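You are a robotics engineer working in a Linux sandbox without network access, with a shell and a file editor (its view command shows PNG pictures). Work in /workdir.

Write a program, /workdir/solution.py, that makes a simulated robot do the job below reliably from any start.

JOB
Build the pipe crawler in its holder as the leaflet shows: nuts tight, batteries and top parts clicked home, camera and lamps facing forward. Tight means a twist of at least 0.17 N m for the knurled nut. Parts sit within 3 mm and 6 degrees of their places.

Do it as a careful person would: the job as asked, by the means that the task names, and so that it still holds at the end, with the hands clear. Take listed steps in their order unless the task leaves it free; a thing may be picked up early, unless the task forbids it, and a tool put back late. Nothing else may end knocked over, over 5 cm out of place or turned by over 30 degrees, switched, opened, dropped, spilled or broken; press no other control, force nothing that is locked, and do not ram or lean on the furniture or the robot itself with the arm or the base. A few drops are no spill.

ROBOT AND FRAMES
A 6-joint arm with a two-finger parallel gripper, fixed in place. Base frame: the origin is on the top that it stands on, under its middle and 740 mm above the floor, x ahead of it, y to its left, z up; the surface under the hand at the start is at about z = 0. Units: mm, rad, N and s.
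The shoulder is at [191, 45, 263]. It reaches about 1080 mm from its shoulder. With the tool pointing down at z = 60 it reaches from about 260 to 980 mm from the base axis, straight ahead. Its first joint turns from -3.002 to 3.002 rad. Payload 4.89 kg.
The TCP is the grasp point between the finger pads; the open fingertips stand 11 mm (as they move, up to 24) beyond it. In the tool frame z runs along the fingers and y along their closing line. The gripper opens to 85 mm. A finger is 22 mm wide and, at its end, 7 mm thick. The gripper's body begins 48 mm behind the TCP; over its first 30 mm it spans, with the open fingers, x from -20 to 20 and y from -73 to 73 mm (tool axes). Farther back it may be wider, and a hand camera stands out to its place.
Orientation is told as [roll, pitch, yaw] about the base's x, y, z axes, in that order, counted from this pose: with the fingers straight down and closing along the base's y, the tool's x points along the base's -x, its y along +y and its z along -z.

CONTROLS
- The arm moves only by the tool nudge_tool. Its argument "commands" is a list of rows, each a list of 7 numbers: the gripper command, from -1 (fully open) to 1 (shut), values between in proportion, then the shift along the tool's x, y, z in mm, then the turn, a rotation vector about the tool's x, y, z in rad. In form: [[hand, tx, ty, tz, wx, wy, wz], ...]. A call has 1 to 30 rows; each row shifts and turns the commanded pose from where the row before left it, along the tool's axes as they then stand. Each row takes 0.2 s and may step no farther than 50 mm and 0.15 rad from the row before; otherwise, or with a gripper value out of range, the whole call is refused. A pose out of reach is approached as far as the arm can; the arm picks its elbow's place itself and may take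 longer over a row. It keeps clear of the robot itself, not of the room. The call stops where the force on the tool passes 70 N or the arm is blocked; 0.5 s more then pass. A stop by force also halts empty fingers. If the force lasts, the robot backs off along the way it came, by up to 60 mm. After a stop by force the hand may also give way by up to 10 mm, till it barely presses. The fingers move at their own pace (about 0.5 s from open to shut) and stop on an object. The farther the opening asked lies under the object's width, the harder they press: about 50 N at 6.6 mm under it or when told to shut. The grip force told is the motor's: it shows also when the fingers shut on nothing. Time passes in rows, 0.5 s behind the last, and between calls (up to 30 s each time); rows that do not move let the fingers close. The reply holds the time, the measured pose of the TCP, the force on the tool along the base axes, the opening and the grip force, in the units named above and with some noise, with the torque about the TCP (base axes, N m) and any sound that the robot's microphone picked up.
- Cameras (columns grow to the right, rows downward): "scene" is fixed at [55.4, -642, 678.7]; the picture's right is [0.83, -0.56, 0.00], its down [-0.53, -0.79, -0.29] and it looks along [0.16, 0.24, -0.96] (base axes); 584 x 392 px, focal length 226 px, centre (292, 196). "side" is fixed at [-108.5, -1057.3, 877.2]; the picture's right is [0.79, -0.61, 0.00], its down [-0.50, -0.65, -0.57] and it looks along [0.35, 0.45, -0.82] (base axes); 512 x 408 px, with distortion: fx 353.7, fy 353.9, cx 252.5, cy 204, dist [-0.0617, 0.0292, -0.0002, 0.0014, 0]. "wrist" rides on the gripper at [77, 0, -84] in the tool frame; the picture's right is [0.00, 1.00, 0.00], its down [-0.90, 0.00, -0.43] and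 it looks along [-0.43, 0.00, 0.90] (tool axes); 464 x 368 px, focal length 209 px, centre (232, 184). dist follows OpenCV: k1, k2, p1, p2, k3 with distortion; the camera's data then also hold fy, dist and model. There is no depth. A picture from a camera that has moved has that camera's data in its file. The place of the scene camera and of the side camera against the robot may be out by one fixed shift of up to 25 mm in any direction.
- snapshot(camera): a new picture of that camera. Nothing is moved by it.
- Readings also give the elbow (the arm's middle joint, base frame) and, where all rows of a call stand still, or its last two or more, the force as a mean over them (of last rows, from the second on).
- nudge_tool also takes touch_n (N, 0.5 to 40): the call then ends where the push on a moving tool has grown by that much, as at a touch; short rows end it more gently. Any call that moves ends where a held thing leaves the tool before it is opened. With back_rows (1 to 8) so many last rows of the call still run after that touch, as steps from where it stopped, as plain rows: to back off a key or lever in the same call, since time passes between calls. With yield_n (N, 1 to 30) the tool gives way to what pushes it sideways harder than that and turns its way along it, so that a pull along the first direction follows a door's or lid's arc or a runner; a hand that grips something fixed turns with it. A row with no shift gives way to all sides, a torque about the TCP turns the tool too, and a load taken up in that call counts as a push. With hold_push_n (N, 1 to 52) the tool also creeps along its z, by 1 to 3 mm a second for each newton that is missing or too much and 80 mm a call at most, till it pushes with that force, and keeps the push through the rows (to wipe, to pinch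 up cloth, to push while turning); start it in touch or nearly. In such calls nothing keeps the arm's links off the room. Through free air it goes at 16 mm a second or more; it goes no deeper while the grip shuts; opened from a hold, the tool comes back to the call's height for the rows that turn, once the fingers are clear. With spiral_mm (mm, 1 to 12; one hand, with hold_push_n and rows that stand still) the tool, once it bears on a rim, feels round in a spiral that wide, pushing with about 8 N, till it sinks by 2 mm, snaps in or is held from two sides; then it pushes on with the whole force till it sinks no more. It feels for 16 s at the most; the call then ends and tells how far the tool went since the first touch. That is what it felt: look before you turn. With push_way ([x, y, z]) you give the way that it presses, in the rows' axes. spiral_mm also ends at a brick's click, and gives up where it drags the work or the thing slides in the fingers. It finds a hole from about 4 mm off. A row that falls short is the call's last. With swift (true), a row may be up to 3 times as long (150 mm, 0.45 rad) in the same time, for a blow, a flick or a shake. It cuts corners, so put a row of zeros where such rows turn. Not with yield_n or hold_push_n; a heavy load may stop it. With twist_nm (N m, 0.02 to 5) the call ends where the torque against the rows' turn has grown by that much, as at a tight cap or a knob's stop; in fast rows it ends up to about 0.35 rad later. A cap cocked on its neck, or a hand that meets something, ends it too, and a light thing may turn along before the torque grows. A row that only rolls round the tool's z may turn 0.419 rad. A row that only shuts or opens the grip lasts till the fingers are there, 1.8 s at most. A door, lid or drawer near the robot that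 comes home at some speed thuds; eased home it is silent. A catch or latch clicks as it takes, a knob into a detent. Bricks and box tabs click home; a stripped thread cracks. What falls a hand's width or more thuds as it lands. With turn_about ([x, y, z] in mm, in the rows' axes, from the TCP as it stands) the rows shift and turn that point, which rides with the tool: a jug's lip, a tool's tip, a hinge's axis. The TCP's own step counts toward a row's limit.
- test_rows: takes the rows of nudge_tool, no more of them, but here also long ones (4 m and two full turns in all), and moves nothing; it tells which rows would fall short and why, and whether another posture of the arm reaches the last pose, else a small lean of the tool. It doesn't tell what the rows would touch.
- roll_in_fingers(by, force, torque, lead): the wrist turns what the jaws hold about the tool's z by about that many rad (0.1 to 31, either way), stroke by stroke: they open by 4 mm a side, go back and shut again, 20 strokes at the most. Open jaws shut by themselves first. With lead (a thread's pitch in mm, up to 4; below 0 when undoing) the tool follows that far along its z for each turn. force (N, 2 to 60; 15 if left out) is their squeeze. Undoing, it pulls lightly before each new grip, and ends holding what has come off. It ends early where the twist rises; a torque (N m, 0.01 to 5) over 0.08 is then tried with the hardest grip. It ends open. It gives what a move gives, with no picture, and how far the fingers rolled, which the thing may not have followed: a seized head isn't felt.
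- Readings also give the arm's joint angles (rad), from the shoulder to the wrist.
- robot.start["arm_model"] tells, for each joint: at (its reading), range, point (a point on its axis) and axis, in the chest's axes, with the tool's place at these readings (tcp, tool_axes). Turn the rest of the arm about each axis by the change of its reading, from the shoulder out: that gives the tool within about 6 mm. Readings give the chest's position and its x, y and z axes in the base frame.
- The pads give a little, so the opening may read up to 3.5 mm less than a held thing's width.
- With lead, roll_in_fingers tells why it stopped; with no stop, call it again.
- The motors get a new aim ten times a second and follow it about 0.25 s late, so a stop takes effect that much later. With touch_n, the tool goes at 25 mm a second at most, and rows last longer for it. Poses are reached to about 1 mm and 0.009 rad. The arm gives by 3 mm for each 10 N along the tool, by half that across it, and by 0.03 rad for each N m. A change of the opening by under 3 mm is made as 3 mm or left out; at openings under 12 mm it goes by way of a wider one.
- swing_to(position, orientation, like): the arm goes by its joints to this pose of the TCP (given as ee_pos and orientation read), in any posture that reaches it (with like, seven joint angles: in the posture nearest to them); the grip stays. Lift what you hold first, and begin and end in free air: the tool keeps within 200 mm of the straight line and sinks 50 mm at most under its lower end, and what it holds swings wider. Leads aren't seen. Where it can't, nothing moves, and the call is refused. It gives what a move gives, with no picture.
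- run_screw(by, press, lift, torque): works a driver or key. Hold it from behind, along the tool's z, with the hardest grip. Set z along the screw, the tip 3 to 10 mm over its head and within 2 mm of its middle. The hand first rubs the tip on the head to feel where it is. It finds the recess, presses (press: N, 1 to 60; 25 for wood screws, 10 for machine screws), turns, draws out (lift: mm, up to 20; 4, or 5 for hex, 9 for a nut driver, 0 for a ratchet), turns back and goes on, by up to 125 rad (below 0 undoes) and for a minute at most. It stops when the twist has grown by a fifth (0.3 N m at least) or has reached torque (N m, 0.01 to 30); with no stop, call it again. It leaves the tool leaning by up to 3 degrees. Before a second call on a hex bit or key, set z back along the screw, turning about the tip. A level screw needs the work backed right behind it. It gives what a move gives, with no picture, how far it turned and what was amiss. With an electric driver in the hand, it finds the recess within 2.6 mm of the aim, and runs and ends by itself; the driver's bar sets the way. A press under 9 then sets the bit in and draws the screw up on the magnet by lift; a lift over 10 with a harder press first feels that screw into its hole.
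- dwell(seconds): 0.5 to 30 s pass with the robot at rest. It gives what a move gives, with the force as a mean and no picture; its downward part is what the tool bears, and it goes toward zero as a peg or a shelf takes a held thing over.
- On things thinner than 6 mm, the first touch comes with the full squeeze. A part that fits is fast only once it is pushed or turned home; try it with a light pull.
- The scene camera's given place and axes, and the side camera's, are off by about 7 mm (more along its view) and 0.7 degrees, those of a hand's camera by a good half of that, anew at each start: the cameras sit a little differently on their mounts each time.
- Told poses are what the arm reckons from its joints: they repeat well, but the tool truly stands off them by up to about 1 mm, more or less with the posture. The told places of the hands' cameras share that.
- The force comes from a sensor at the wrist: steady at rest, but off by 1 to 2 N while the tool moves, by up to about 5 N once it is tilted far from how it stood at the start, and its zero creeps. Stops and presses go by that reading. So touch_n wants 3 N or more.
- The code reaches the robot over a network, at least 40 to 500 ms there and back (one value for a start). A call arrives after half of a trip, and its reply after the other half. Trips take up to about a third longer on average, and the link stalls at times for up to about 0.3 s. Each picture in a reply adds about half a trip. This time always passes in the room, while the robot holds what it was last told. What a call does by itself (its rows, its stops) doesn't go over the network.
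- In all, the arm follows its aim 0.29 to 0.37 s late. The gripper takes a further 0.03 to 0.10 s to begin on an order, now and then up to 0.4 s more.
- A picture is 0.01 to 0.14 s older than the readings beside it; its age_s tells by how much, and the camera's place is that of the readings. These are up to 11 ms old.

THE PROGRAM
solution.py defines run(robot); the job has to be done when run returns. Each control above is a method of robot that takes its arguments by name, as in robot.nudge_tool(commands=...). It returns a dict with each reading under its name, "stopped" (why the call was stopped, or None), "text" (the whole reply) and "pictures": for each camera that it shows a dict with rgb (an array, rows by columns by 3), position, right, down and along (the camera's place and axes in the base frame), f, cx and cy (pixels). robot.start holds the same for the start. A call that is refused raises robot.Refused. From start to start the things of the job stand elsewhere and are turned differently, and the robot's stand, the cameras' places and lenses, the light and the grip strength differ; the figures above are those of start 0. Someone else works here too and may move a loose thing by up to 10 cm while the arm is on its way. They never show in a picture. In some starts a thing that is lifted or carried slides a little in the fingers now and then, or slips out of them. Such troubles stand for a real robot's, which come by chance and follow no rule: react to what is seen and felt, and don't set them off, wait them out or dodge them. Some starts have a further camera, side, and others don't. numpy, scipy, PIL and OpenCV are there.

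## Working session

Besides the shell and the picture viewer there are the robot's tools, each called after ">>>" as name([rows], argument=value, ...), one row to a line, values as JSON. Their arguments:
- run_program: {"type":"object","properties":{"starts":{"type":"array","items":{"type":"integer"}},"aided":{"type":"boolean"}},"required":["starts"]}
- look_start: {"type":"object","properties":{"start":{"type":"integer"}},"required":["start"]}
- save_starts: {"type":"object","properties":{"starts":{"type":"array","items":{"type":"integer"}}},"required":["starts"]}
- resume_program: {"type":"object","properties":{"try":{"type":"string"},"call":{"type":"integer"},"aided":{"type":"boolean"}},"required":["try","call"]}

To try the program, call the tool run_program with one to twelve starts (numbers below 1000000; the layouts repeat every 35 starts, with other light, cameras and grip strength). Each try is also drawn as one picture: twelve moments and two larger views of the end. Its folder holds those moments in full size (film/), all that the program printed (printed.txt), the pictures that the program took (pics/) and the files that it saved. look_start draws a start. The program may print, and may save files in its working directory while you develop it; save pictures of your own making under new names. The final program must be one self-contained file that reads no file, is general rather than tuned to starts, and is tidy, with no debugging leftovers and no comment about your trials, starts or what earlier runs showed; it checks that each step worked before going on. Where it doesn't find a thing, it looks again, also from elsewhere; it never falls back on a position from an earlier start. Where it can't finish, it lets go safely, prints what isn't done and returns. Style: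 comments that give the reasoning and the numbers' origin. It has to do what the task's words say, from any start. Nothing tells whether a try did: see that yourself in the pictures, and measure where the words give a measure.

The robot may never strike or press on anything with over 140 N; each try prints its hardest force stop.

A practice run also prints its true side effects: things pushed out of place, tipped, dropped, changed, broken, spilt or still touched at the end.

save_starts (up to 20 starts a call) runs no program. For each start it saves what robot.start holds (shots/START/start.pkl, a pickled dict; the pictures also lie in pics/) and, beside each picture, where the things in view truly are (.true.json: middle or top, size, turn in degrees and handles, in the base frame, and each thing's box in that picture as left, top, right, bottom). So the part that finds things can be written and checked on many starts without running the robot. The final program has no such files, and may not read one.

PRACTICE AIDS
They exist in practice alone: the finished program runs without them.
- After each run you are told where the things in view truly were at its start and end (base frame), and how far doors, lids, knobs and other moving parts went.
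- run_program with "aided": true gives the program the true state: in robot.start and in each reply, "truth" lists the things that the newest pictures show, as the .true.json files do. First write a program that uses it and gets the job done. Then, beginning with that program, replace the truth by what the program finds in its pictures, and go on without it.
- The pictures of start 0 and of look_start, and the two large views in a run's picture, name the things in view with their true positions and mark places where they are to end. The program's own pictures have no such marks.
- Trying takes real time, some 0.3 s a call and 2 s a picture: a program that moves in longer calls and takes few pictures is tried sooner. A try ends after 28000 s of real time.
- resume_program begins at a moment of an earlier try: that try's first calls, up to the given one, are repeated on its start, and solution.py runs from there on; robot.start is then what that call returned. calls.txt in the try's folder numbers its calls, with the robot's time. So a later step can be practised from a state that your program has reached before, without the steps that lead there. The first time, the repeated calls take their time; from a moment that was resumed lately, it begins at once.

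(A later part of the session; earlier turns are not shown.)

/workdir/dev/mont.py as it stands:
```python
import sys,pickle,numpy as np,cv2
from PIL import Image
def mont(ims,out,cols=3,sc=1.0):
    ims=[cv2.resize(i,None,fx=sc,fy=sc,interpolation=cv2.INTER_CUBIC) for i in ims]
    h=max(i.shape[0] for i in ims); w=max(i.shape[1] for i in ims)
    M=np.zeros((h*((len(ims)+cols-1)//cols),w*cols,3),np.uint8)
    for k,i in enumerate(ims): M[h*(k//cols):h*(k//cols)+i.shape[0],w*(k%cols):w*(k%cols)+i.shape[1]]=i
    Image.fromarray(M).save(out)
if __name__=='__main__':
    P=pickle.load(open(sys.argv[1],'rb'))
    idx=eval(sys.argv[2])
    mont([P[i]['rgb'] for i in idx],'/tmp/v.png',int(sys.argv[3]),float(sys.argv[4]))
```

View /tmp/v.png

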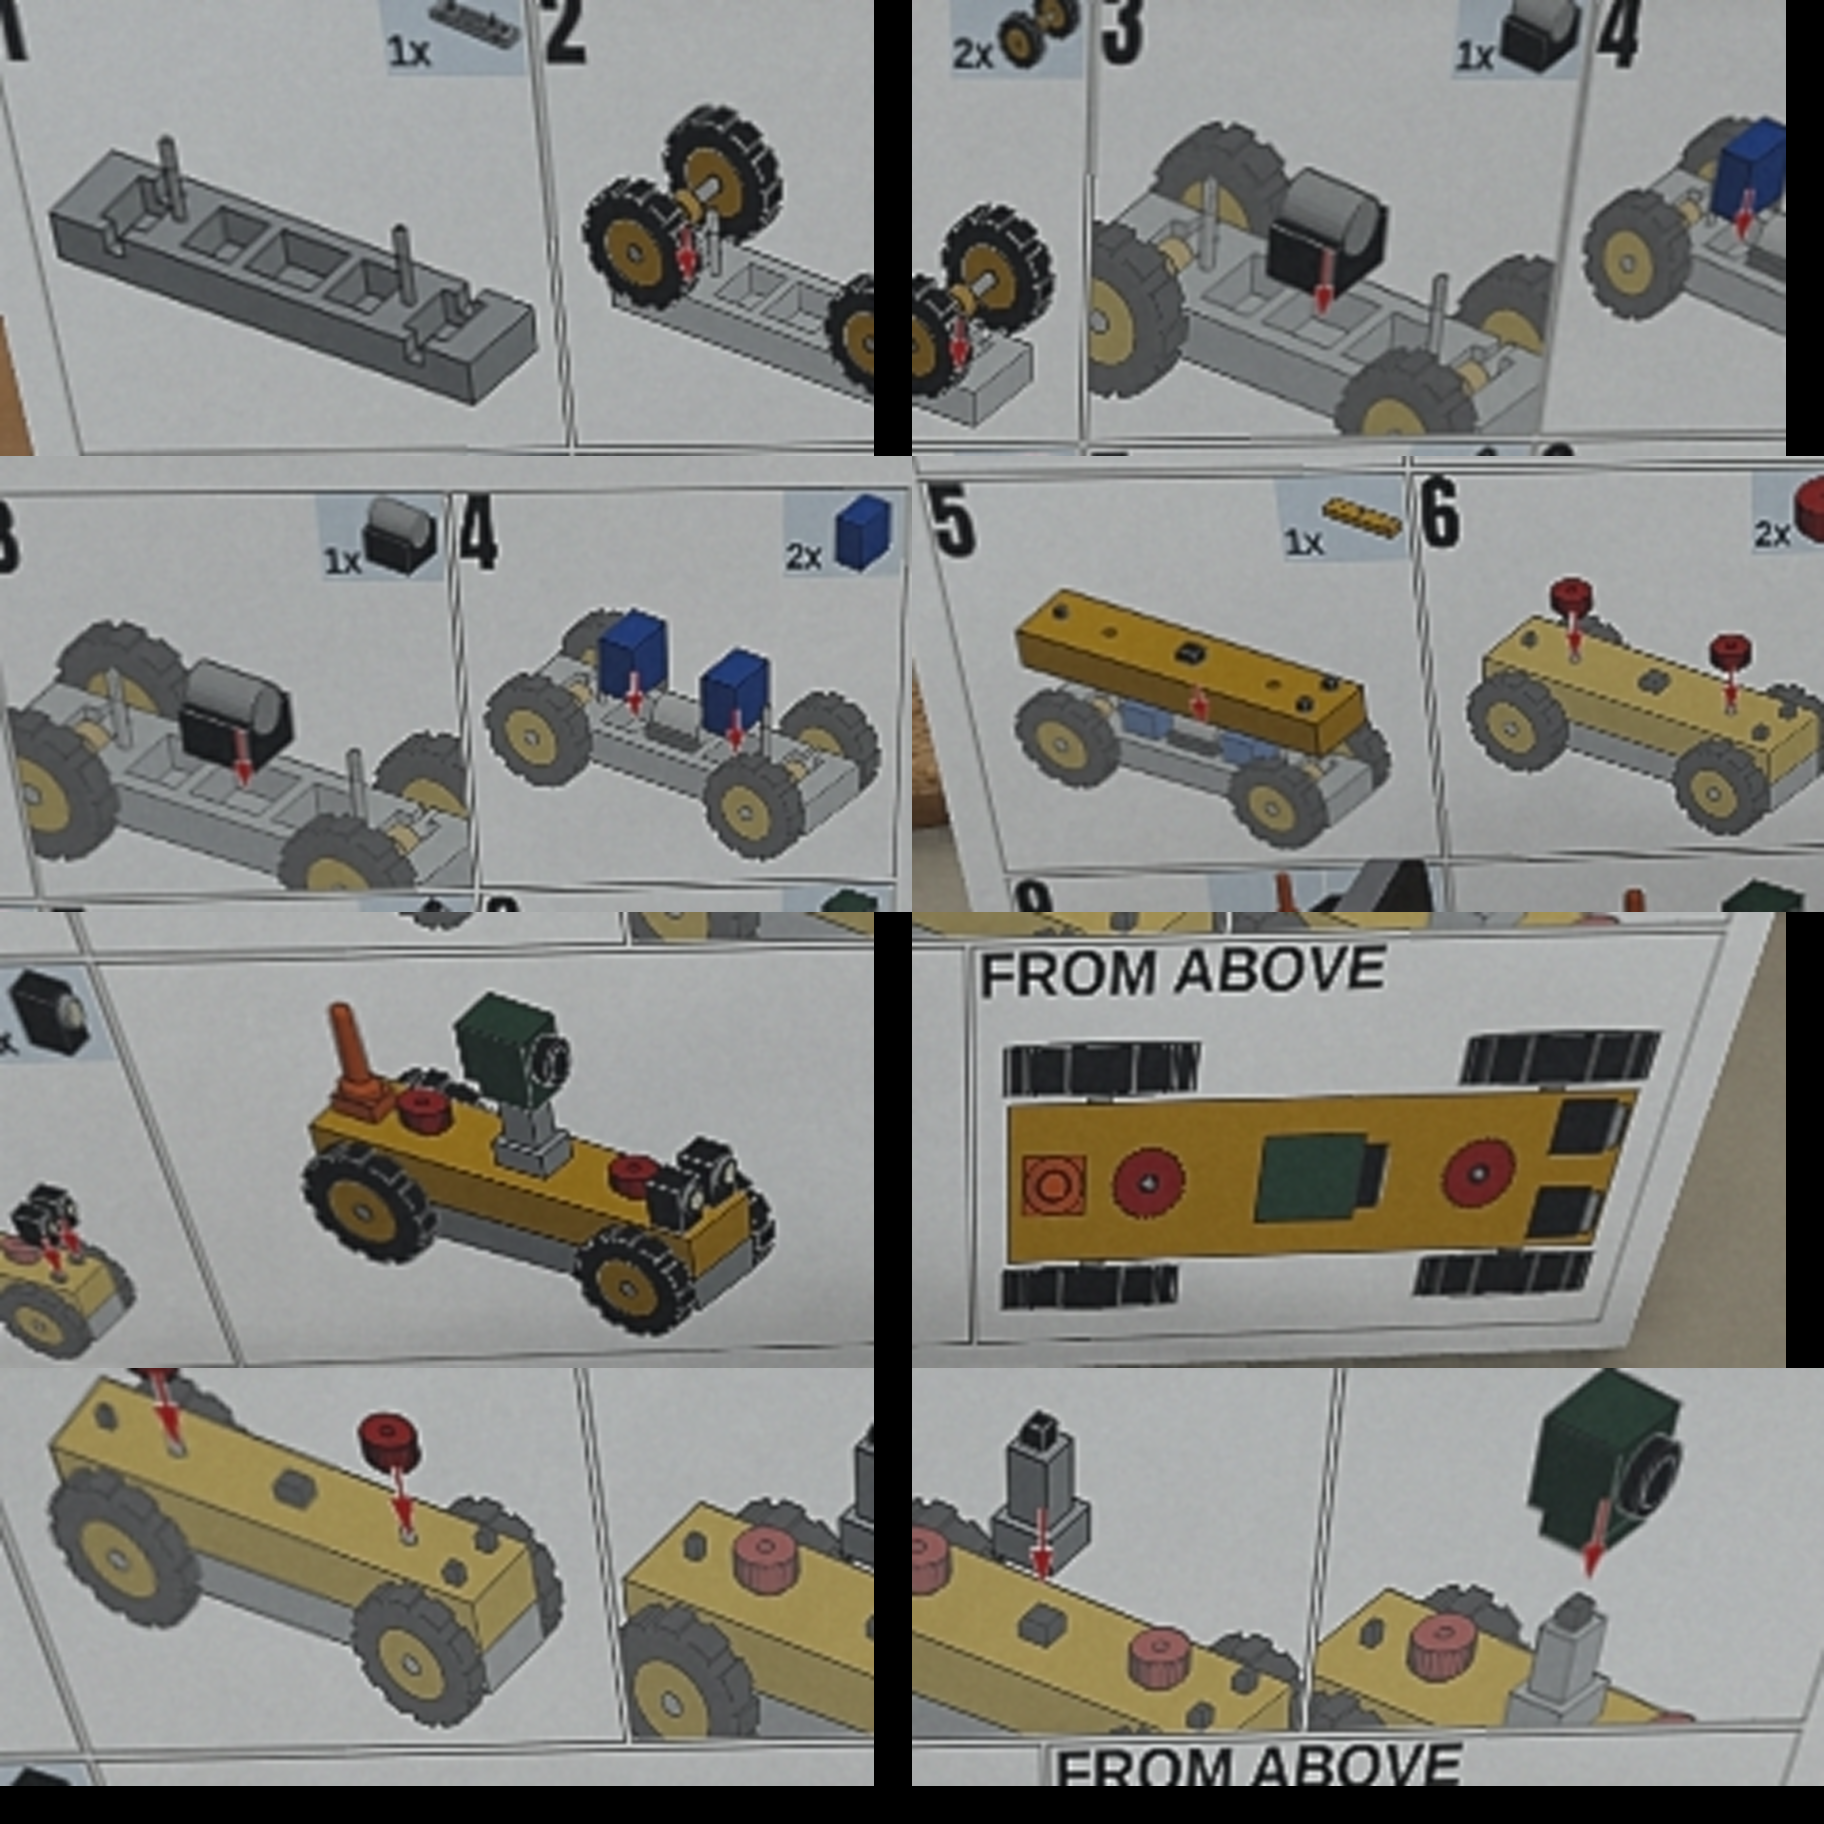

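>>> run_program(starts=[0], aided=true)

```text
start 0: the program ran to its end; ended at 284 s after 171 calls; force stops 0; side effects: none; picture: runs/004_start0/film.png
truly, at the start (base frame, mm): wheel axle middle [282.0, -315.0, 33.0], turned -26.0 degrees; wheel axle middle [280.0, -129.0, 33.0], turned -43.0 degrees; gear motor middle [404.0, -204.0, 19.0], turned -112.0 degrees; crawler cover middle [442.0, -757.0, 18.0], turned 70.0 degrees; battery pack middle [162.0, -249.0, 12.0], turned 12.0 degrees; knurled nut middle [256.0, -716.0, 8.0], turned -70.0 degrees; battery pack middle [398.0, -365.0, 12.0], turned -35.0 degrees; knurled nut middle [206.0, -747.0, 8.0], turned 58.0 degrees; camera mast middle [296.0, -809.0, 12.0], turned -97.0 degrees; camera head middle [186.0, -633.0, 16.0], turned 47.0 degrees; head lamp middle [391.0, -500.0, 10.0], turned -178.0 degrees; head lamp middle [376.0, -590.0, 10.0], turned 89.0 degrees; stub antenna middle [80.0, -965.0, 8.0], turned 138.0 degrees; crawler hull middle [270.0, -520.0, 52.0], turned -90.0 degrees; crawler leaflet middle [565.0, -300.0, 133.0], turned -88.0 degrees
truly, at the end (base frame, mm): wheel axle middle [282.0, -315.0, 33.0], turned -26.0 degrees; wheel axle middle [280.0, -129.0, 33.0], turned -43.0 degrees; gear motor middle [404.0, -204.0, 19.0], turned -112.0 degrees; crawler cover middle [442.0, -757.0, 18.0], turned 70.0 degrees; battery pack middle [162.0, -249.0, 12.0], turned 12.0 degrees; knurled nut middle [256.0, -716.0, 8.0], turned -70.0 degrees; battery pack middle [398.0, -365.0, 12.0], turned -35.0 degrees; knurled nut middle [206.0, -747.0, 8.0], turned 58.0 degrees; camera mast middle [296.0, -809.0, 12.0], turned -97.0 degrees; camera head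 middle [186.0, -633.0, 16.0], turned 47.0 degrees; head lamp middle [391.0, -500.0, 10.0], turned -178.0 degrees; head lamp middle [376.0, -590.0, 10.0], turned 89.0 degrees; stub antenna middle [80.0, -965.0, 8.0], turned 138.0 degrees
7 -0.0003] [-0.4, 0.4, 0.5] [-1.599, 0.712, 0.0, 1.684, 2.398, 1.573, 0.583] t 248.2
go [ 189.1 -650.7   55. ] err [0.17 0.23 0.  ] [-0.0039 -0.0007  0.0003] [-1.0, 0.1, 0.0] [-1.578, 0.721, 0.0, 1.667, 2.391, 1.571, -0.183] t 251.1
go [ 200.7 -643.3   55. ] err [-0.44 -0.38  0.  ] [ 0.0033 -0.0023 -0.0001] [-0.5, -0.3, 0.1] [-1.562, 0.714, 0.0, 1.677, 2.388, 1.569, -0.951] t 253.8
go [ 203.7 -629.9   55. ] err [0.07 0.37 0.6 ] [ 0.0023 -0.0016 -0.0055] [-0.1, -0.3, 0.4] [-1.555, 0.693, 0.0, 1.721, 2.41, 1.571, -1.726] t 256.9
go [ 196.3 -618.3   55. ] err [ 0.38 -0.14 -0.2 ] [-0.0052  0.0012  0.0021] [-0.3, -0.6, -0.6] [-1.566, 0.672, 0.0, 1.768, 2.445, 1.573, -2.529] t 259.7
go [ 182.9 -615.3   55. ] err [ 5.43 -1.13 -0.1 ] [ 0.0018  0.0061 -0.2653] [-0.2, 0.3, 0.0] [-1.578, 0.668, 0.0, 1.773, 2.44, 1.576, -3.058] t 262.3
go [ 188.3 -616.4  140. ] err [-0.2 -0.1  0.4] [-0.002   0.0002 -0.002 ] [-0.2, 0.2, -0.7] [-1.58, 0.524, 0.0, 1.735, 2.257, 1.576, -3.058] t 264.4
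go [  62.3 -968.1  140. ] err [17.53 49.03 -0.8 ] [-0.0068 -0.0027  0.206 ] [-0.2, 0.4, -0.7] [-1.696, 1.396, 0.0, 0.063, 1.464, 1.567, -1.901] t 267.4
go [  62.3 -968.1  140. ] err [16.53 47.73 -1.5 ] [ 0.0038 -0.0126 -2.9071] [-0.3, 0.4, 0.2] [-1.698, 1.417, 0.0, 0.021, 1.447, 1.566, -2.107] t 268.8
go [  62.3 -968.1   55. ] err [14.73 45.73 75.4 ] [ 0.0042 -0.019  -2.63  ] [-0.2, 0.1, -0.1] [-1.7, 1.417, 0.0, 0.045, 1.475, 1.564, -2.386] t 270.5
go [  69.7 -979.7   55. ] err [ 6.92 55.34 70.1 ] [-0.0081  0.0238  2.6616] [-0.3, 0.3, 0.4] [-1.7, 1.435, 0.0, 0.021, 1.475, 1.566, -2.18] t 272.6
go [  83.1 -982.7   55. ] err [-6.13 56.03 64.7 ] [-0.0187  0.02    1.7433] [-0.1, -0.1, 0.2] [-1.698, 1.442, 0.0, 0.021, 1.487, 1.566, -2.047] t 274.6
go [  94.7 -975.3   55. ] err [-16.44  47.22  59.8 ] [-0.0253  0.0116  0.8869] [-0.4, 0.4, 0.6] [-1.696, 1.449, 0.0, 0.021, 1.497, 1.567, -1.972] t 276.4
go [  97.7 -961.9   55. ] err [-18.43  33.07  56.4 ] [-0.0279  0.0009  0.0926] [-0.3, 0.2, 0.3] [-1.696, 1.452, 0.0, 0.024, 1.504, 1.567, -1.963] t 278.2
go [  90.3 -950.3   55. ] err [-10.22  20.66  50.  ] [-0.029  -0.0105 -0.6208] [-0.6, 0.2, 0.2] [-1.695, 1.461, 0.0, 0.023, 1.513, 1.566, -2.033] t 280.0
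go [  76.9 -947.3   55. ] err [ 2.83 16.27 40.8 ] [-0.024  -0.0243 -1.146 ] [-0.3, -0.5, -0.1] [-1.696, 1.456, 0.0, 0.058, 1.545, 1.56, -2.295] t 282.2
go [  79.7 -931.   200. ] err [ -0.2   2.2 -69.2] [-0.0092  0.001  -0.0019] [0.4, 0.2, 0.0] [-1.698, 1.431, 0.0, 0.021, 1.491, 1.56, -2.295] t 284.2
```

```bash
cd /workdir; python3 - <<'E'
import pickle,sys
sys.path.insert(0,'dev')
from mont import mont
P=pickle.load(open('runs/004_start0/pics.pkl','rb'))
mont([P[i]['rgb'][:300] for i in (0,1,2,3,4,5)],'/tmp/v.png',2,2)
mont([P[i]['rgb'][:300] for i in (7,9,11,35,37,39)],'/tmp/v1.png',2,2)
mont([P[7*j+i]['rgb'][100:215,175:290] for j in (2,3,4,6,7,8) for i in range(6)],'/tmp/v2.png',6,2.7)
E
```

```text
(no output)
```

View /tmp/v.png

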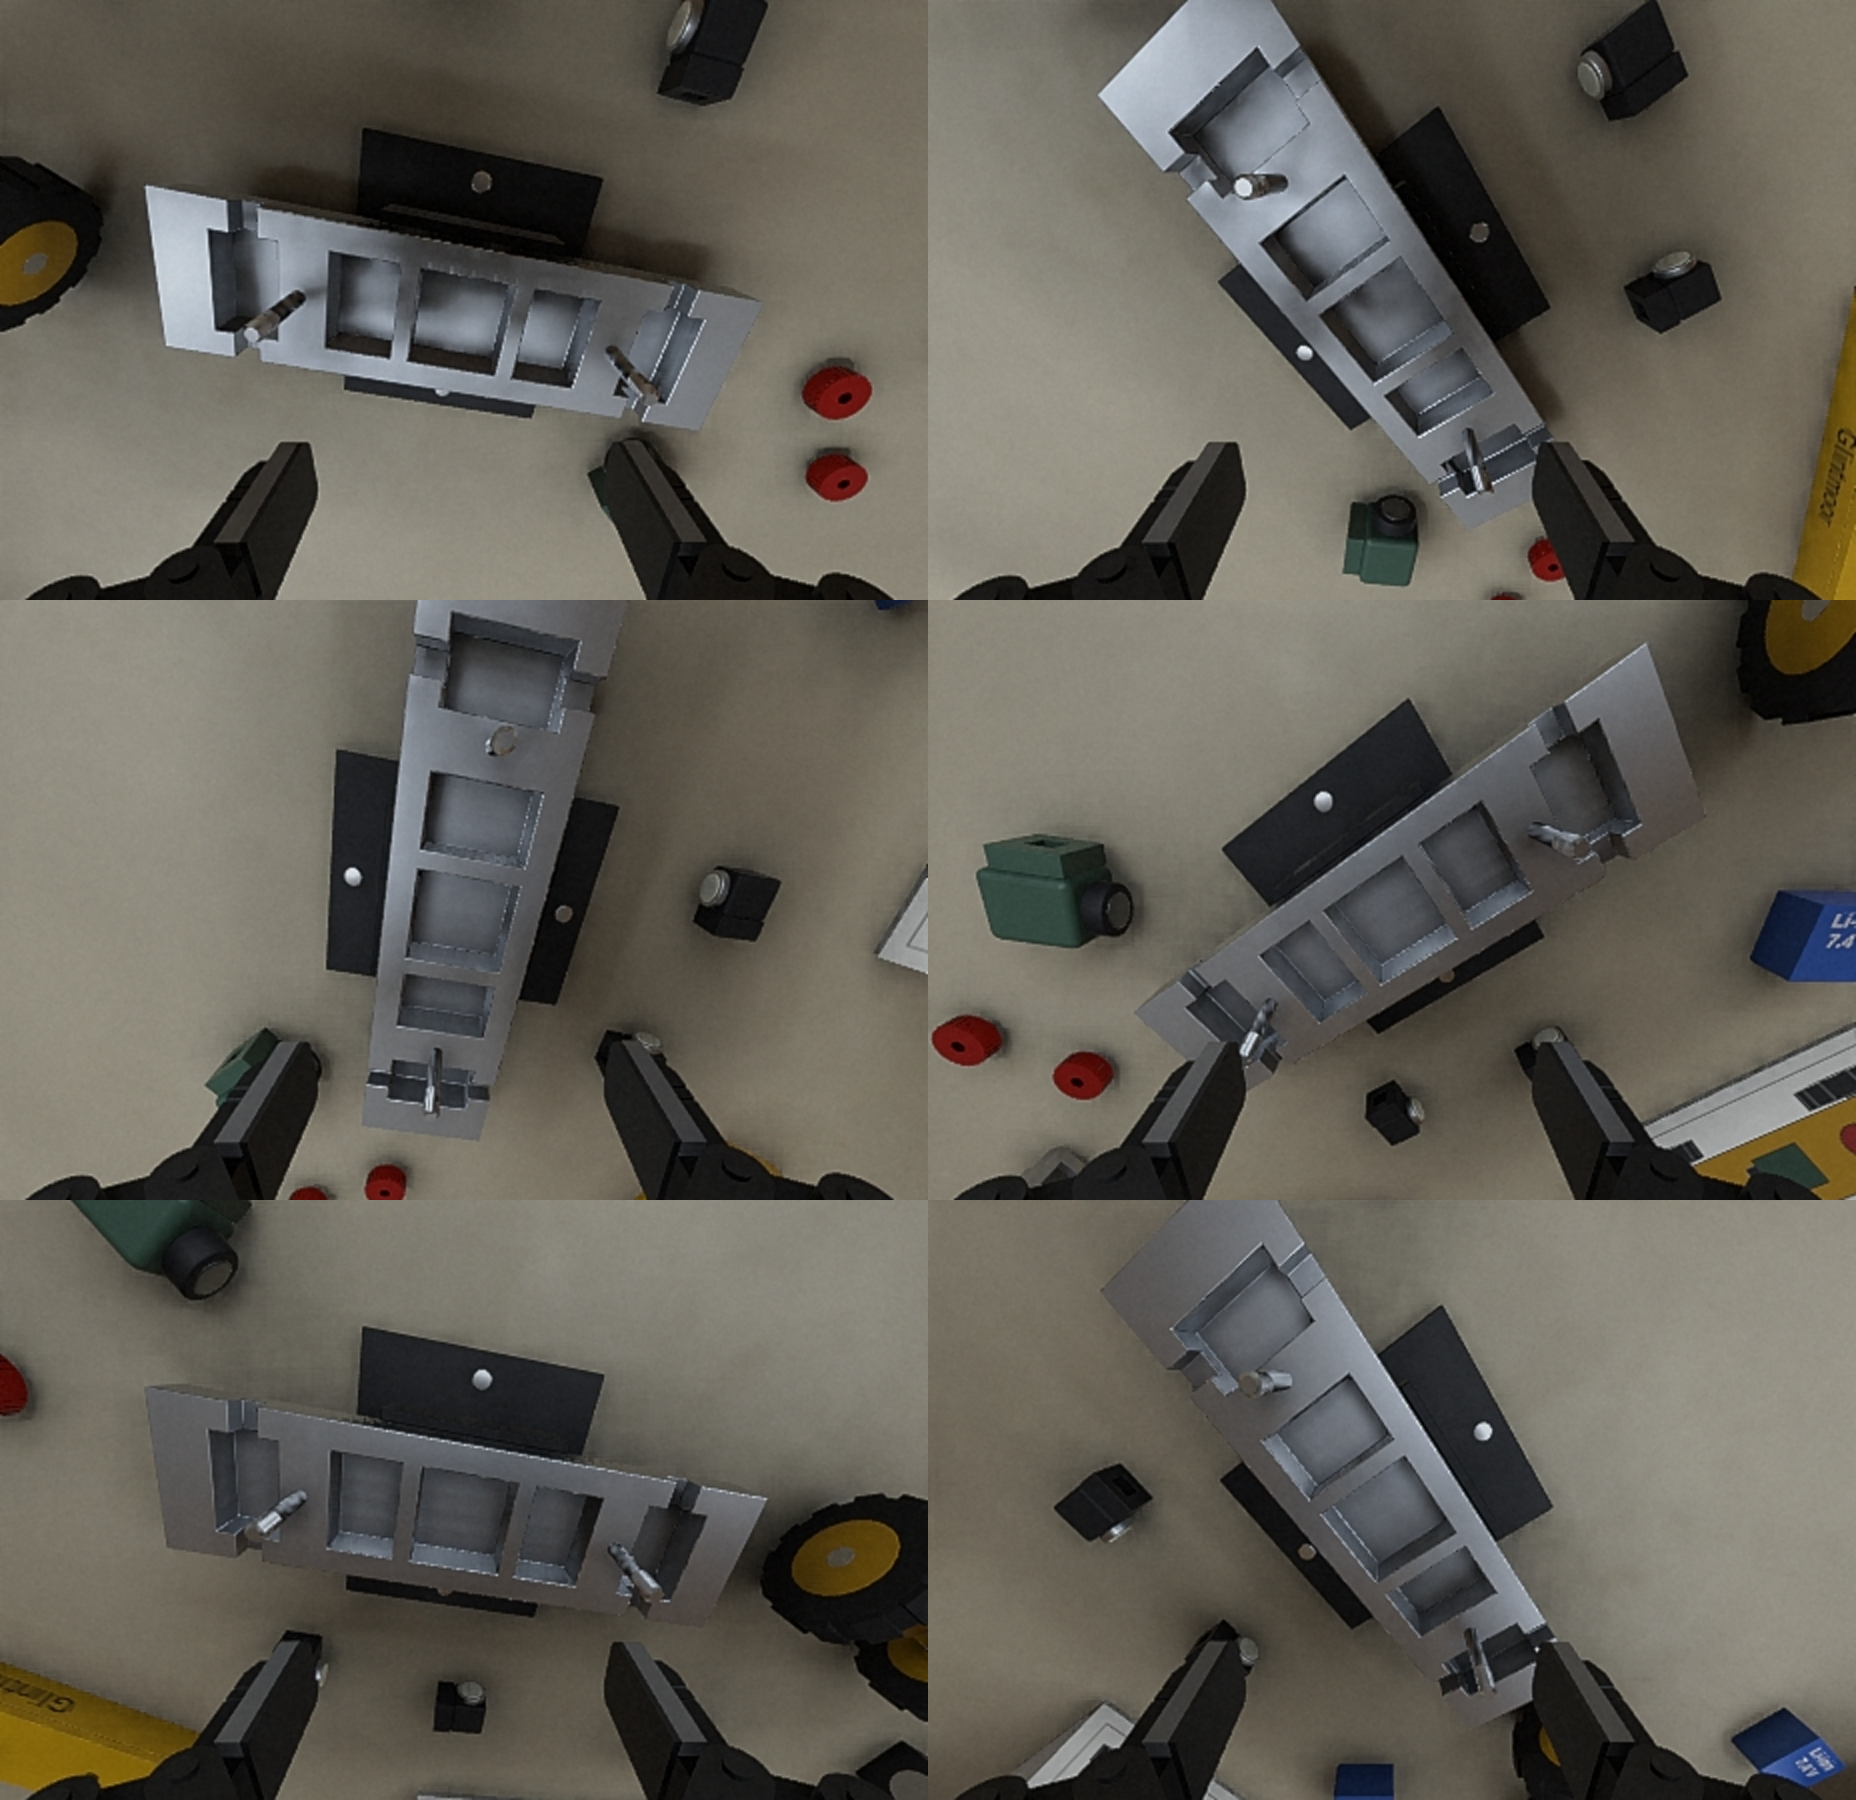

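View /tmp/v1.png

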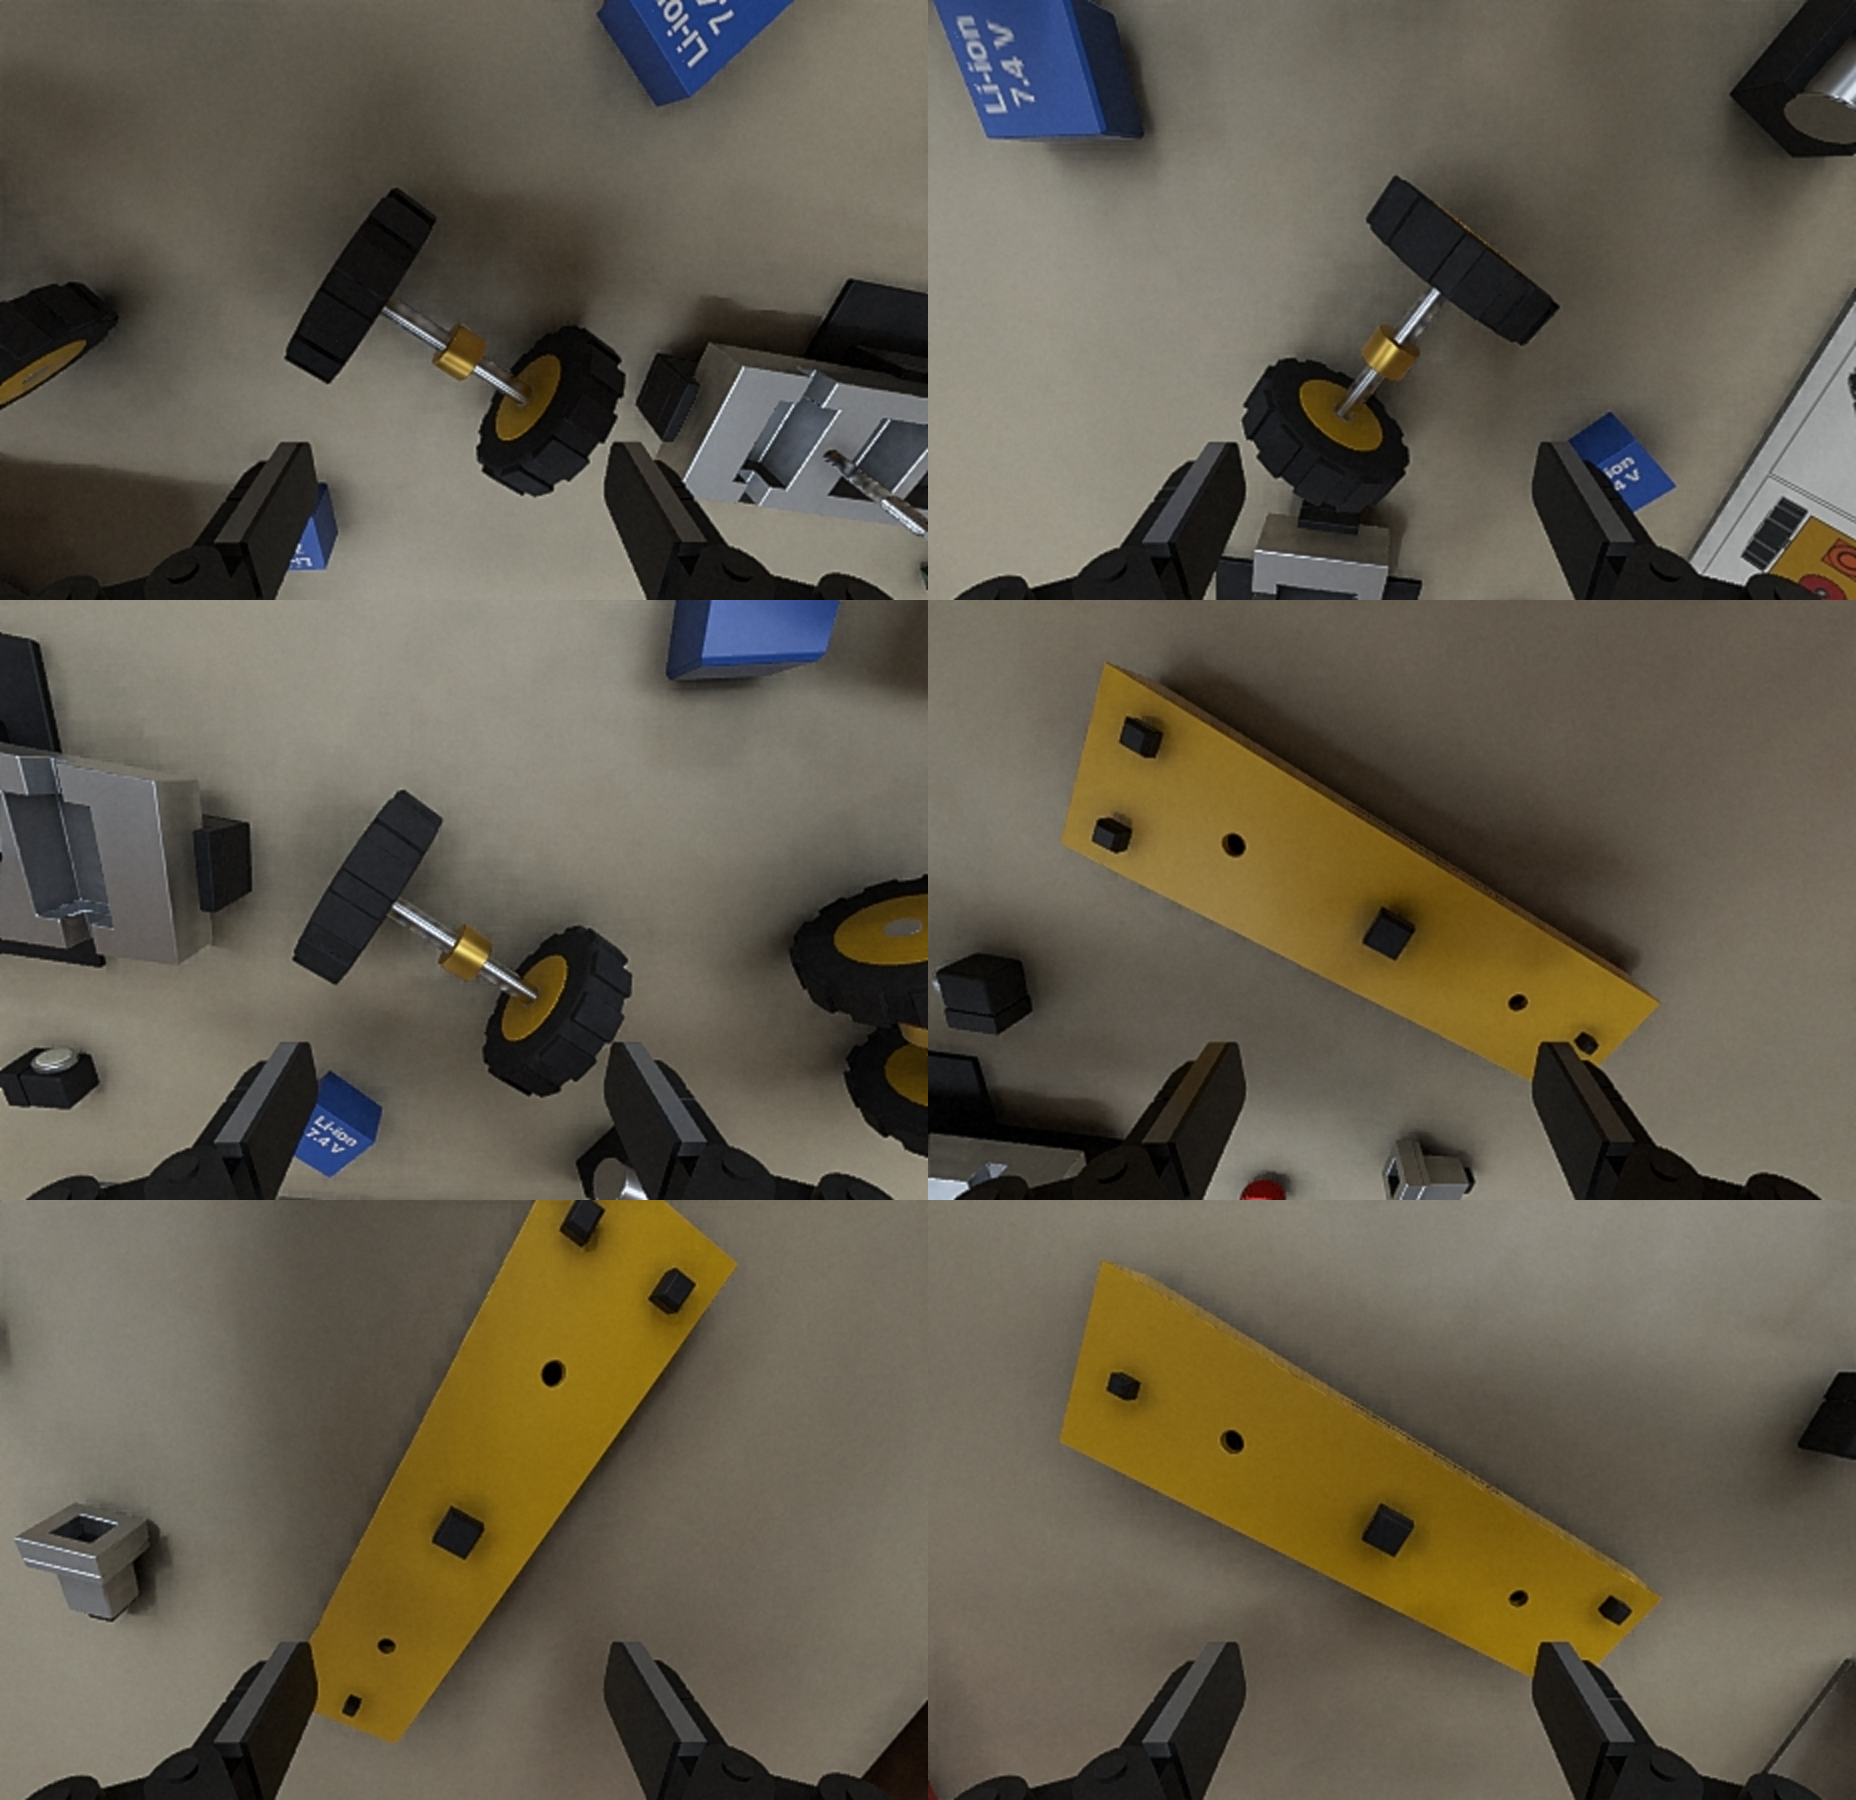

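View /tmp/v2.png

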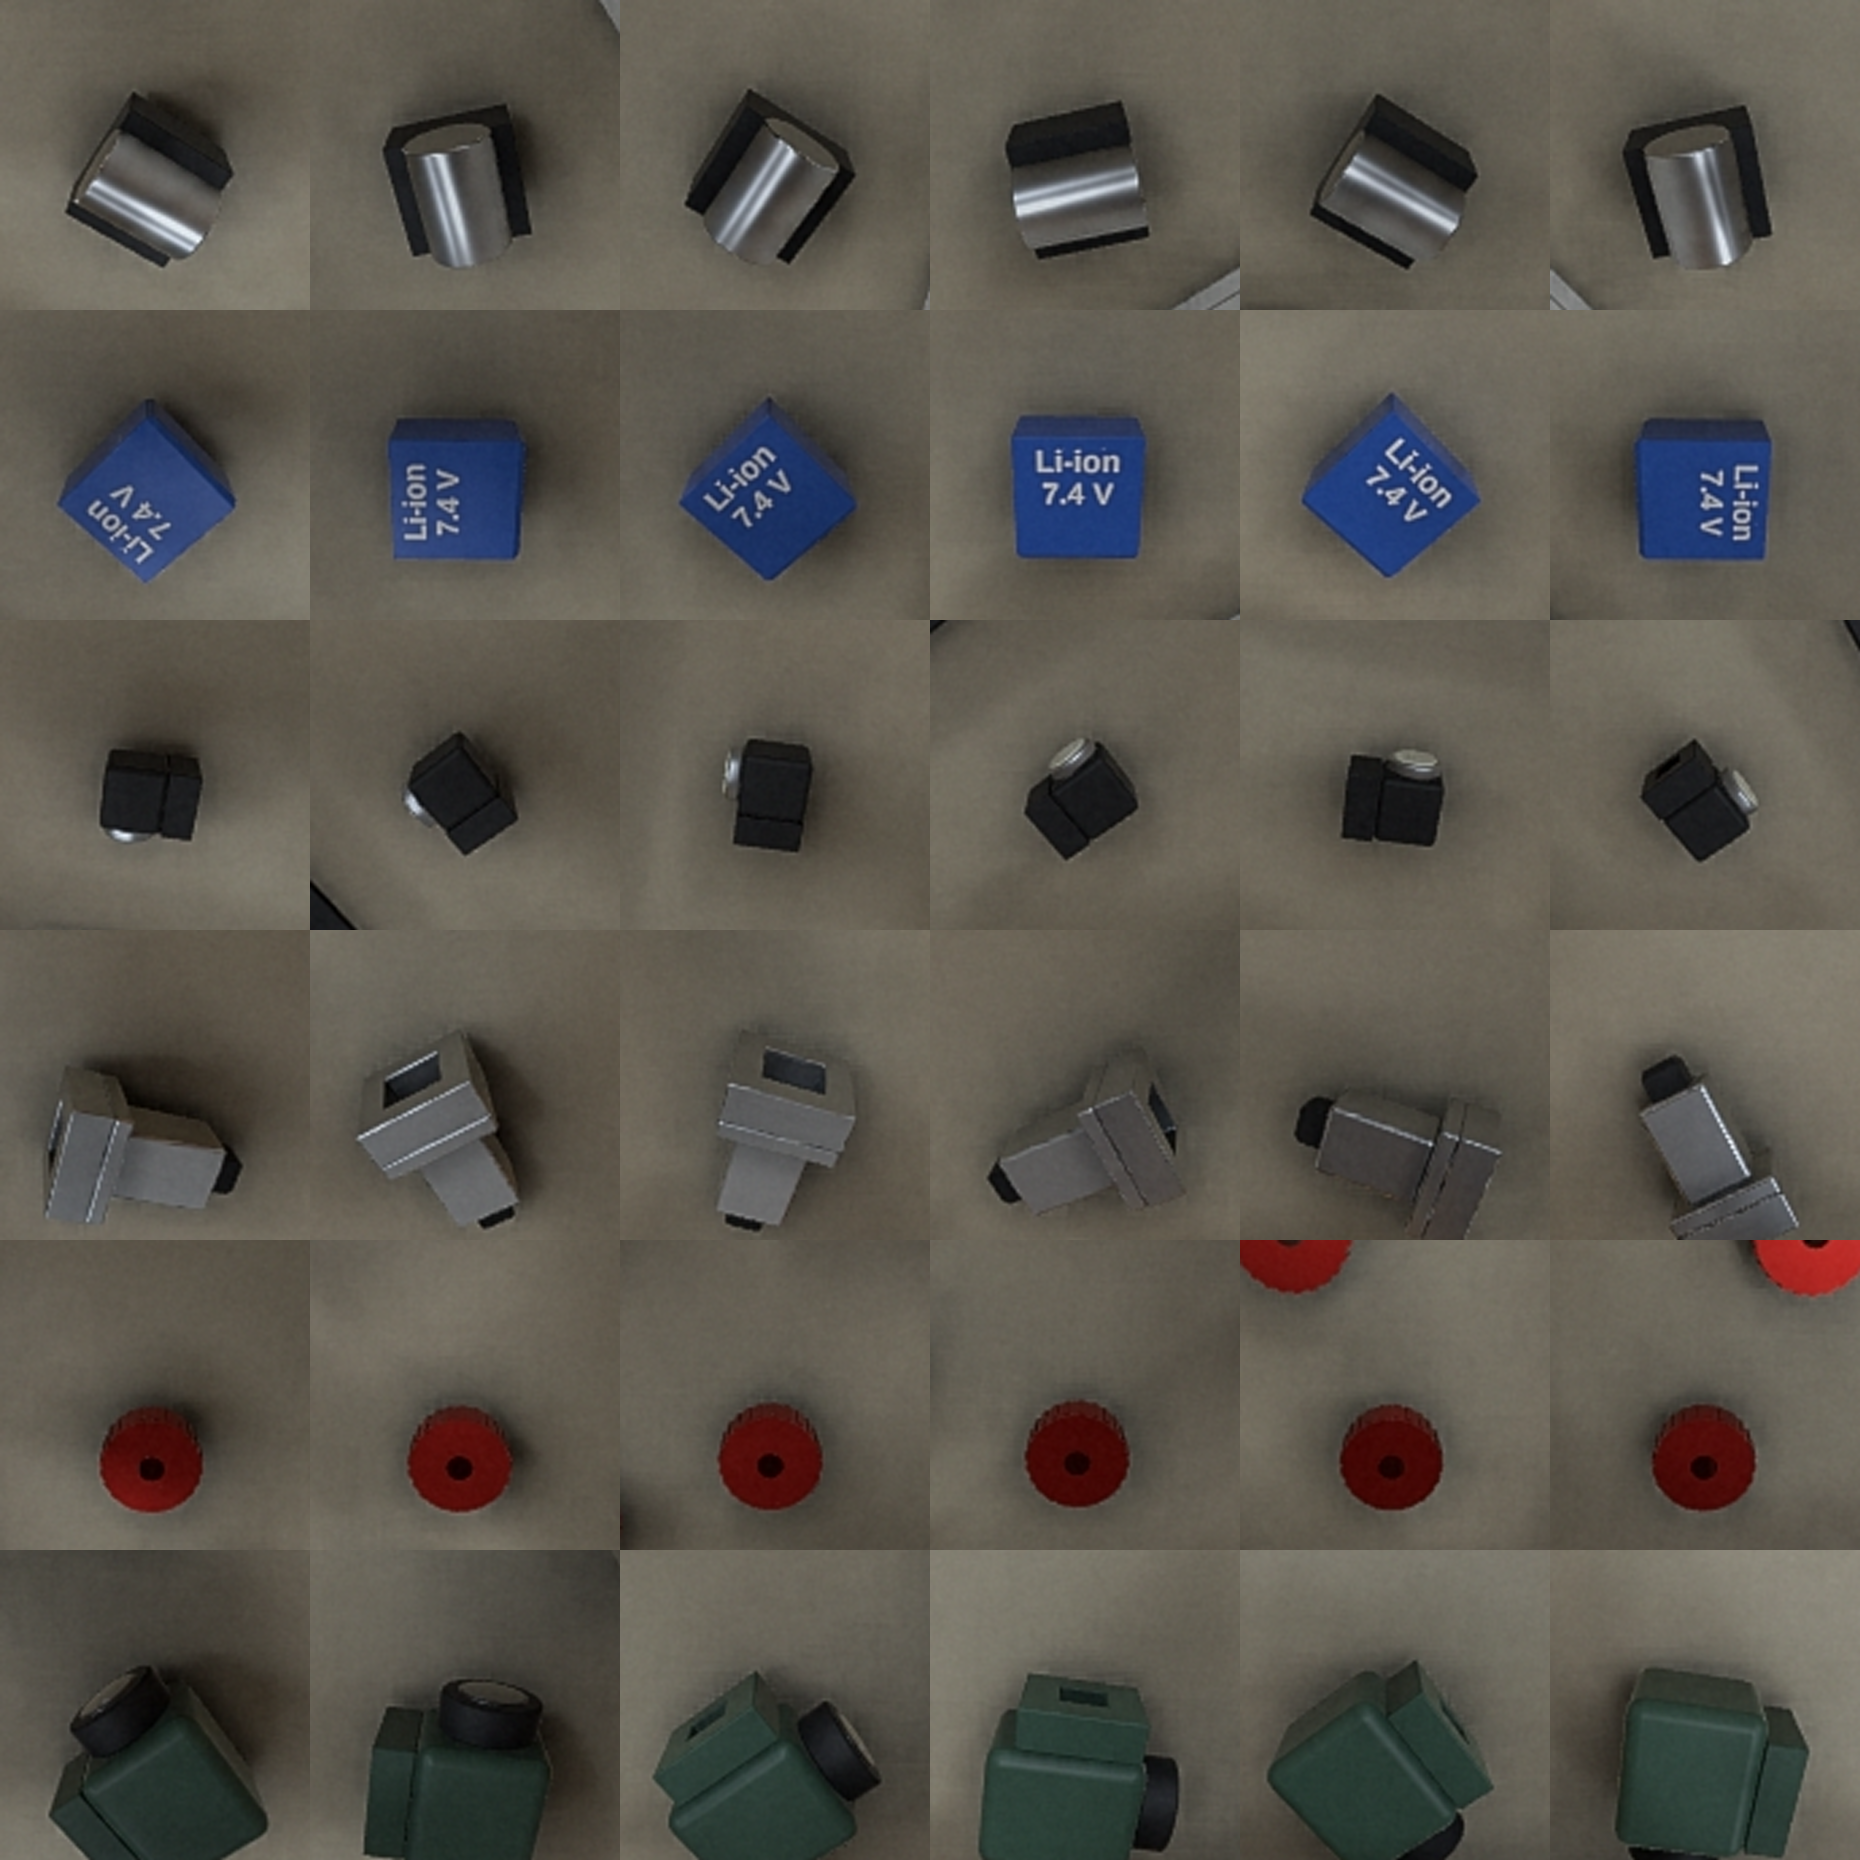

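```bash
cd /workdir; cat > dev/tr.py <<'E'
import pickle,json,numpy as np,glob
def truth(i):
    T={}
    for f in glob.glob(f'/workdir/shots/{i}/pics/*.true.json'):
        for t in json.load(open(f))['things']:
            T[(t['name'],tuple(t.get('centre',t.get('top',[]))))]=t
    return sorted(T.values(),key=lambda t:t['name'])
def start(i): return pickle.load(open(f'/workdir/shots/{i}/start.pkl','rb'))
E
python3 - <<'E'
import sys; sys.path.insert(0,'dev')
from tr import *
from mont import mont
import collections
C=collections.Counter()
for i in range(35):
    T=truth(i); s=start(i)
    for t in T: C[(t['name'],tuple(t['size']),t.get('tilt'))]+=1
    parts=[t for t in T if t['name'] not in('crawler hull','crawler leaflet') and t['size'][0]<250 and t['foot_top_z'][1]<70]
    r=sorted([(round(np.hypot(t['centre'][0]-60,t['centre'][1])),t['name'].split()[-1]) for t in parts])
    h=[t for t in T if 'hull' in t['name']]; l=[t for t in T if 'leaflet' in t['name']]
    o=''
    if h:
        a=np.radians(h[0]['yaw']); R=np.array([[np.cos(a),np.sin(a)],[-np.sin(a),np.cos(a)]]); f=lambda c:(R@(np.array(c[:2])-h[0]['centre'][:2])).round()
        P=np.array([f(t['centre']) for t in parts])
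        o=f"base {f([0,0])} parts {P.min(0)} {P.max(0)} leaf {f(l[0]['centre']) if l else None}"
    print(i,s['chest position'][2],s['arm_model']['point'][0][0],r[0],r[-2:],o)
for k,v in C.items(): print(k,v)
mont([start(i)['pictures']['side']['rgb'] for i in (1,5,13,16,17,19)],'/tmp/v.png',3,1.2)
E
```

```text
0 262.9 60.0 (255, 'axle') [(848, 'cover'), (965, 'antenna')] base [-520. -270.] parts [-391. -190.] [445. 172.] leaf [-220.  295.]
1 263.1 60.0 (267, 'pack') [(970, 'lamp'), (995, 'mast')] base [-620. -220.] parts [-341. -193.] [396. 216.] leaf None
2 263.2 60.0 (217, 'axle') [(895, 'lamp'), (935, 'mast')] 
3 263.0 60.0 (205, 'pack') [(850, 'lamp'), (881, 'head')] base [-520. -270.] parts [-379. -301.] [385. 226.] leaf None
4 262.8 60.0 (298, 'axle') [(955, 'mast'), (956, 'cover')] base [-620. -220.] parts [-292. -206.] [377. 225.] leaf [-131.  303.]
5 262.8 60.0 (324, 'pack') [(1009, 'cover'), (1017, 'lamp')] 
6 263.0 60.0 (272, 'axle') [(818, 'mast'), (993, 'head')] base [-570.  -20.] parts [-325. -173.] [446. 245.] leaf [-75. 300.]
7 263.0 60.0 (356, 'motor') [(1019, 'mast'), (1024, 'antenna')] 
8 263.0 60.0 (220, 'axle') [(920, 'nut'), (944, 'cover')] 
9 263.0 60.0 (281, 'axle') [(972, 'lamp'), (1020, 'mast')] 
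10 263.0 60.0 (369, 'pack') [(947, 'nut'), (1052, 'lamp')] base [-619. -270.] parts [-379. -223.] [474. 263.] leaf [-215.  277.]
11 263.0 60.0 (347, 'axle') [(878, 'antenna'), (902, 'cover')] base [-620. -170.] parts [-255. -191.] [298. 226.] leaf None
12 263.1 60.0 (252, 'axle') [(998, 'mast'), (1053, 'lamp')] base [-619. -270.] parts [-398. -271.] [426. 185.] leaf None
13 263.0 60.0 (326, 'motor') [(897, 'nut'), (921, 'nut')] base [-620.  130.] parts [-294. -254.] [316. 191.] leaf [-103.  314.]
14 263.2 60.0 (236, 'motor') [(787, 'lamp'), (814, 'cover')] base [-570. -221.] parts [-362. -296.] [260. 173.] leaf [-126.  311.]
15 262.9 60.0 (248, 'axle') [(864, 'mast'), (940, 'lamp')] base [-570. -221.] parts [-348. -185.] [403. 103.] leaf [-186.  292.]
16 262.9 60.0 (277, 'motor') [(898, 'cover'), (1039, 'nut')] 
17 262.9 60.0 (303, 'mast') [(810, 'motor'), (954, 'axle')] 
18 262.8 60.0 (277, 'axle') [(933, 'nut'), (990, 'lamp')] base [-620. -120.] parts [-304. -193.] [412. 259.] leaf [-134.  305.]
19 263.2 60.0 (297, 'axle') [(909, 'mast'), (916, 'antenna')] 
20 263.1 60.0 (319, 'axle') [(952, 'cover'), (974, 'head')] base [-619. -120.] parts [-258. -163.] [394. 202.] leaf [-197.  310.]
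21 262.9 60.0 (302, 'pack') [(901, 'lamp'), (990, 'antenna')] base [-570. -221.] parts [-332. -226.] [462. 243.] leaf [-166.  316.]
22 263.2 60.0 (292, 'axle') [(922, 'lamp'), (995, 'antenna')] base [-619. -270.] parts [-467. -302.] [385. 231.] leaf None
23 263.1 60.0 (250, 'mast') [(703, 'pack'), (764, 'axle')] base [ 479. -270.] parts [-263. -224.] [450. 244.] leaf [-239.  292.]
24 263.0 60.0 (342, 'motor') [(987, 'mast'), (1028, 'cover')] 
25 262.9 60.0 (367, 'axle') [(965, 'nut'), (1034, 'lamp')] base [-619. -270.] parts [-291. -264.] [429. 223.] leaf [-190.  289.]
26 263.0 60.0 (395, 'pack') [(840, 'lamp'), (920, 'cover')] base [-620. -220.] parts [-204. -260.] [269. 180.] leaf None
27 262.9 60.0 (425, 'axle') [(962, 'nut'), (1012, 'nut')] base [-619. -270.] parts [-354. -179.] [385. 172.] leaf None
28 262.8 60.0 (259, 'axle') [(845, 'antenna'), (867, 'head')] base [-570. -221.] parts [-330. -228.] [316. 204.] leaf [-274.  264.]
29 263.0 60.0 (297, 'axle') [(923, 'antenna'), (1001, 'lamp')] 
30 263.1 60.0 (290, 'axle') [(952, 'nut'), (978, 'head')] 
31 262.8 60.0 (337, 'axle') [(950, 'lamp'), (952, 'lamp')] 
32 263.1 60.0 (303, 'axle') [(900, 'cover'), (991, 'head')] base [-620. -220.] parts [-357. -203.] [407. 200.] leaf None
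33 263.1 60.0 (295, 'motor') [(919, 'cover'), (1031, 'mast')] base [-620.  -70.] parts [-581. -274.] [453. 350.] leaf [-205.  291.]
34 263.0 60.0 (246, 'axle') [(924, 'nut'), (1039, 'antenna')] base [-570. -221.] parts [-282. -185.] [506. 157.] leaf [-69. 296.]
('battery pack', (24.0, 36.0, 37.0), 90) 70
('camera head', (45.0, 32.0, 40.0), 90) 34
('camera mast', (28.0, 28.0, 48.0), 101) 35
('crawler cover', (220.0, 58.0, 35.0), 0) 35
('crawler hull', (220.0, 58.0, 60.0), 0) 23
('crawler leaflet', (420.0, 193.0, 265.0), 0) 19
('gear motor', (34.0, 36.0, 37.0), 0) 35
('head lamp', (24.0, 20.0, 28.0), 90) 70
('knurled nut', (25.0, 25.0, 15.0), 0) 70
('stub antenna', (22.0, 22.0, 56.0), 98) 35
('wheel axle', (66.0, 97.0, 66.0), 0) 70
('sanding block', (110.0, 62.0, 30.0), 0) 2
('camera head', (45.0, 32.0, 40.0), 93) 1
```

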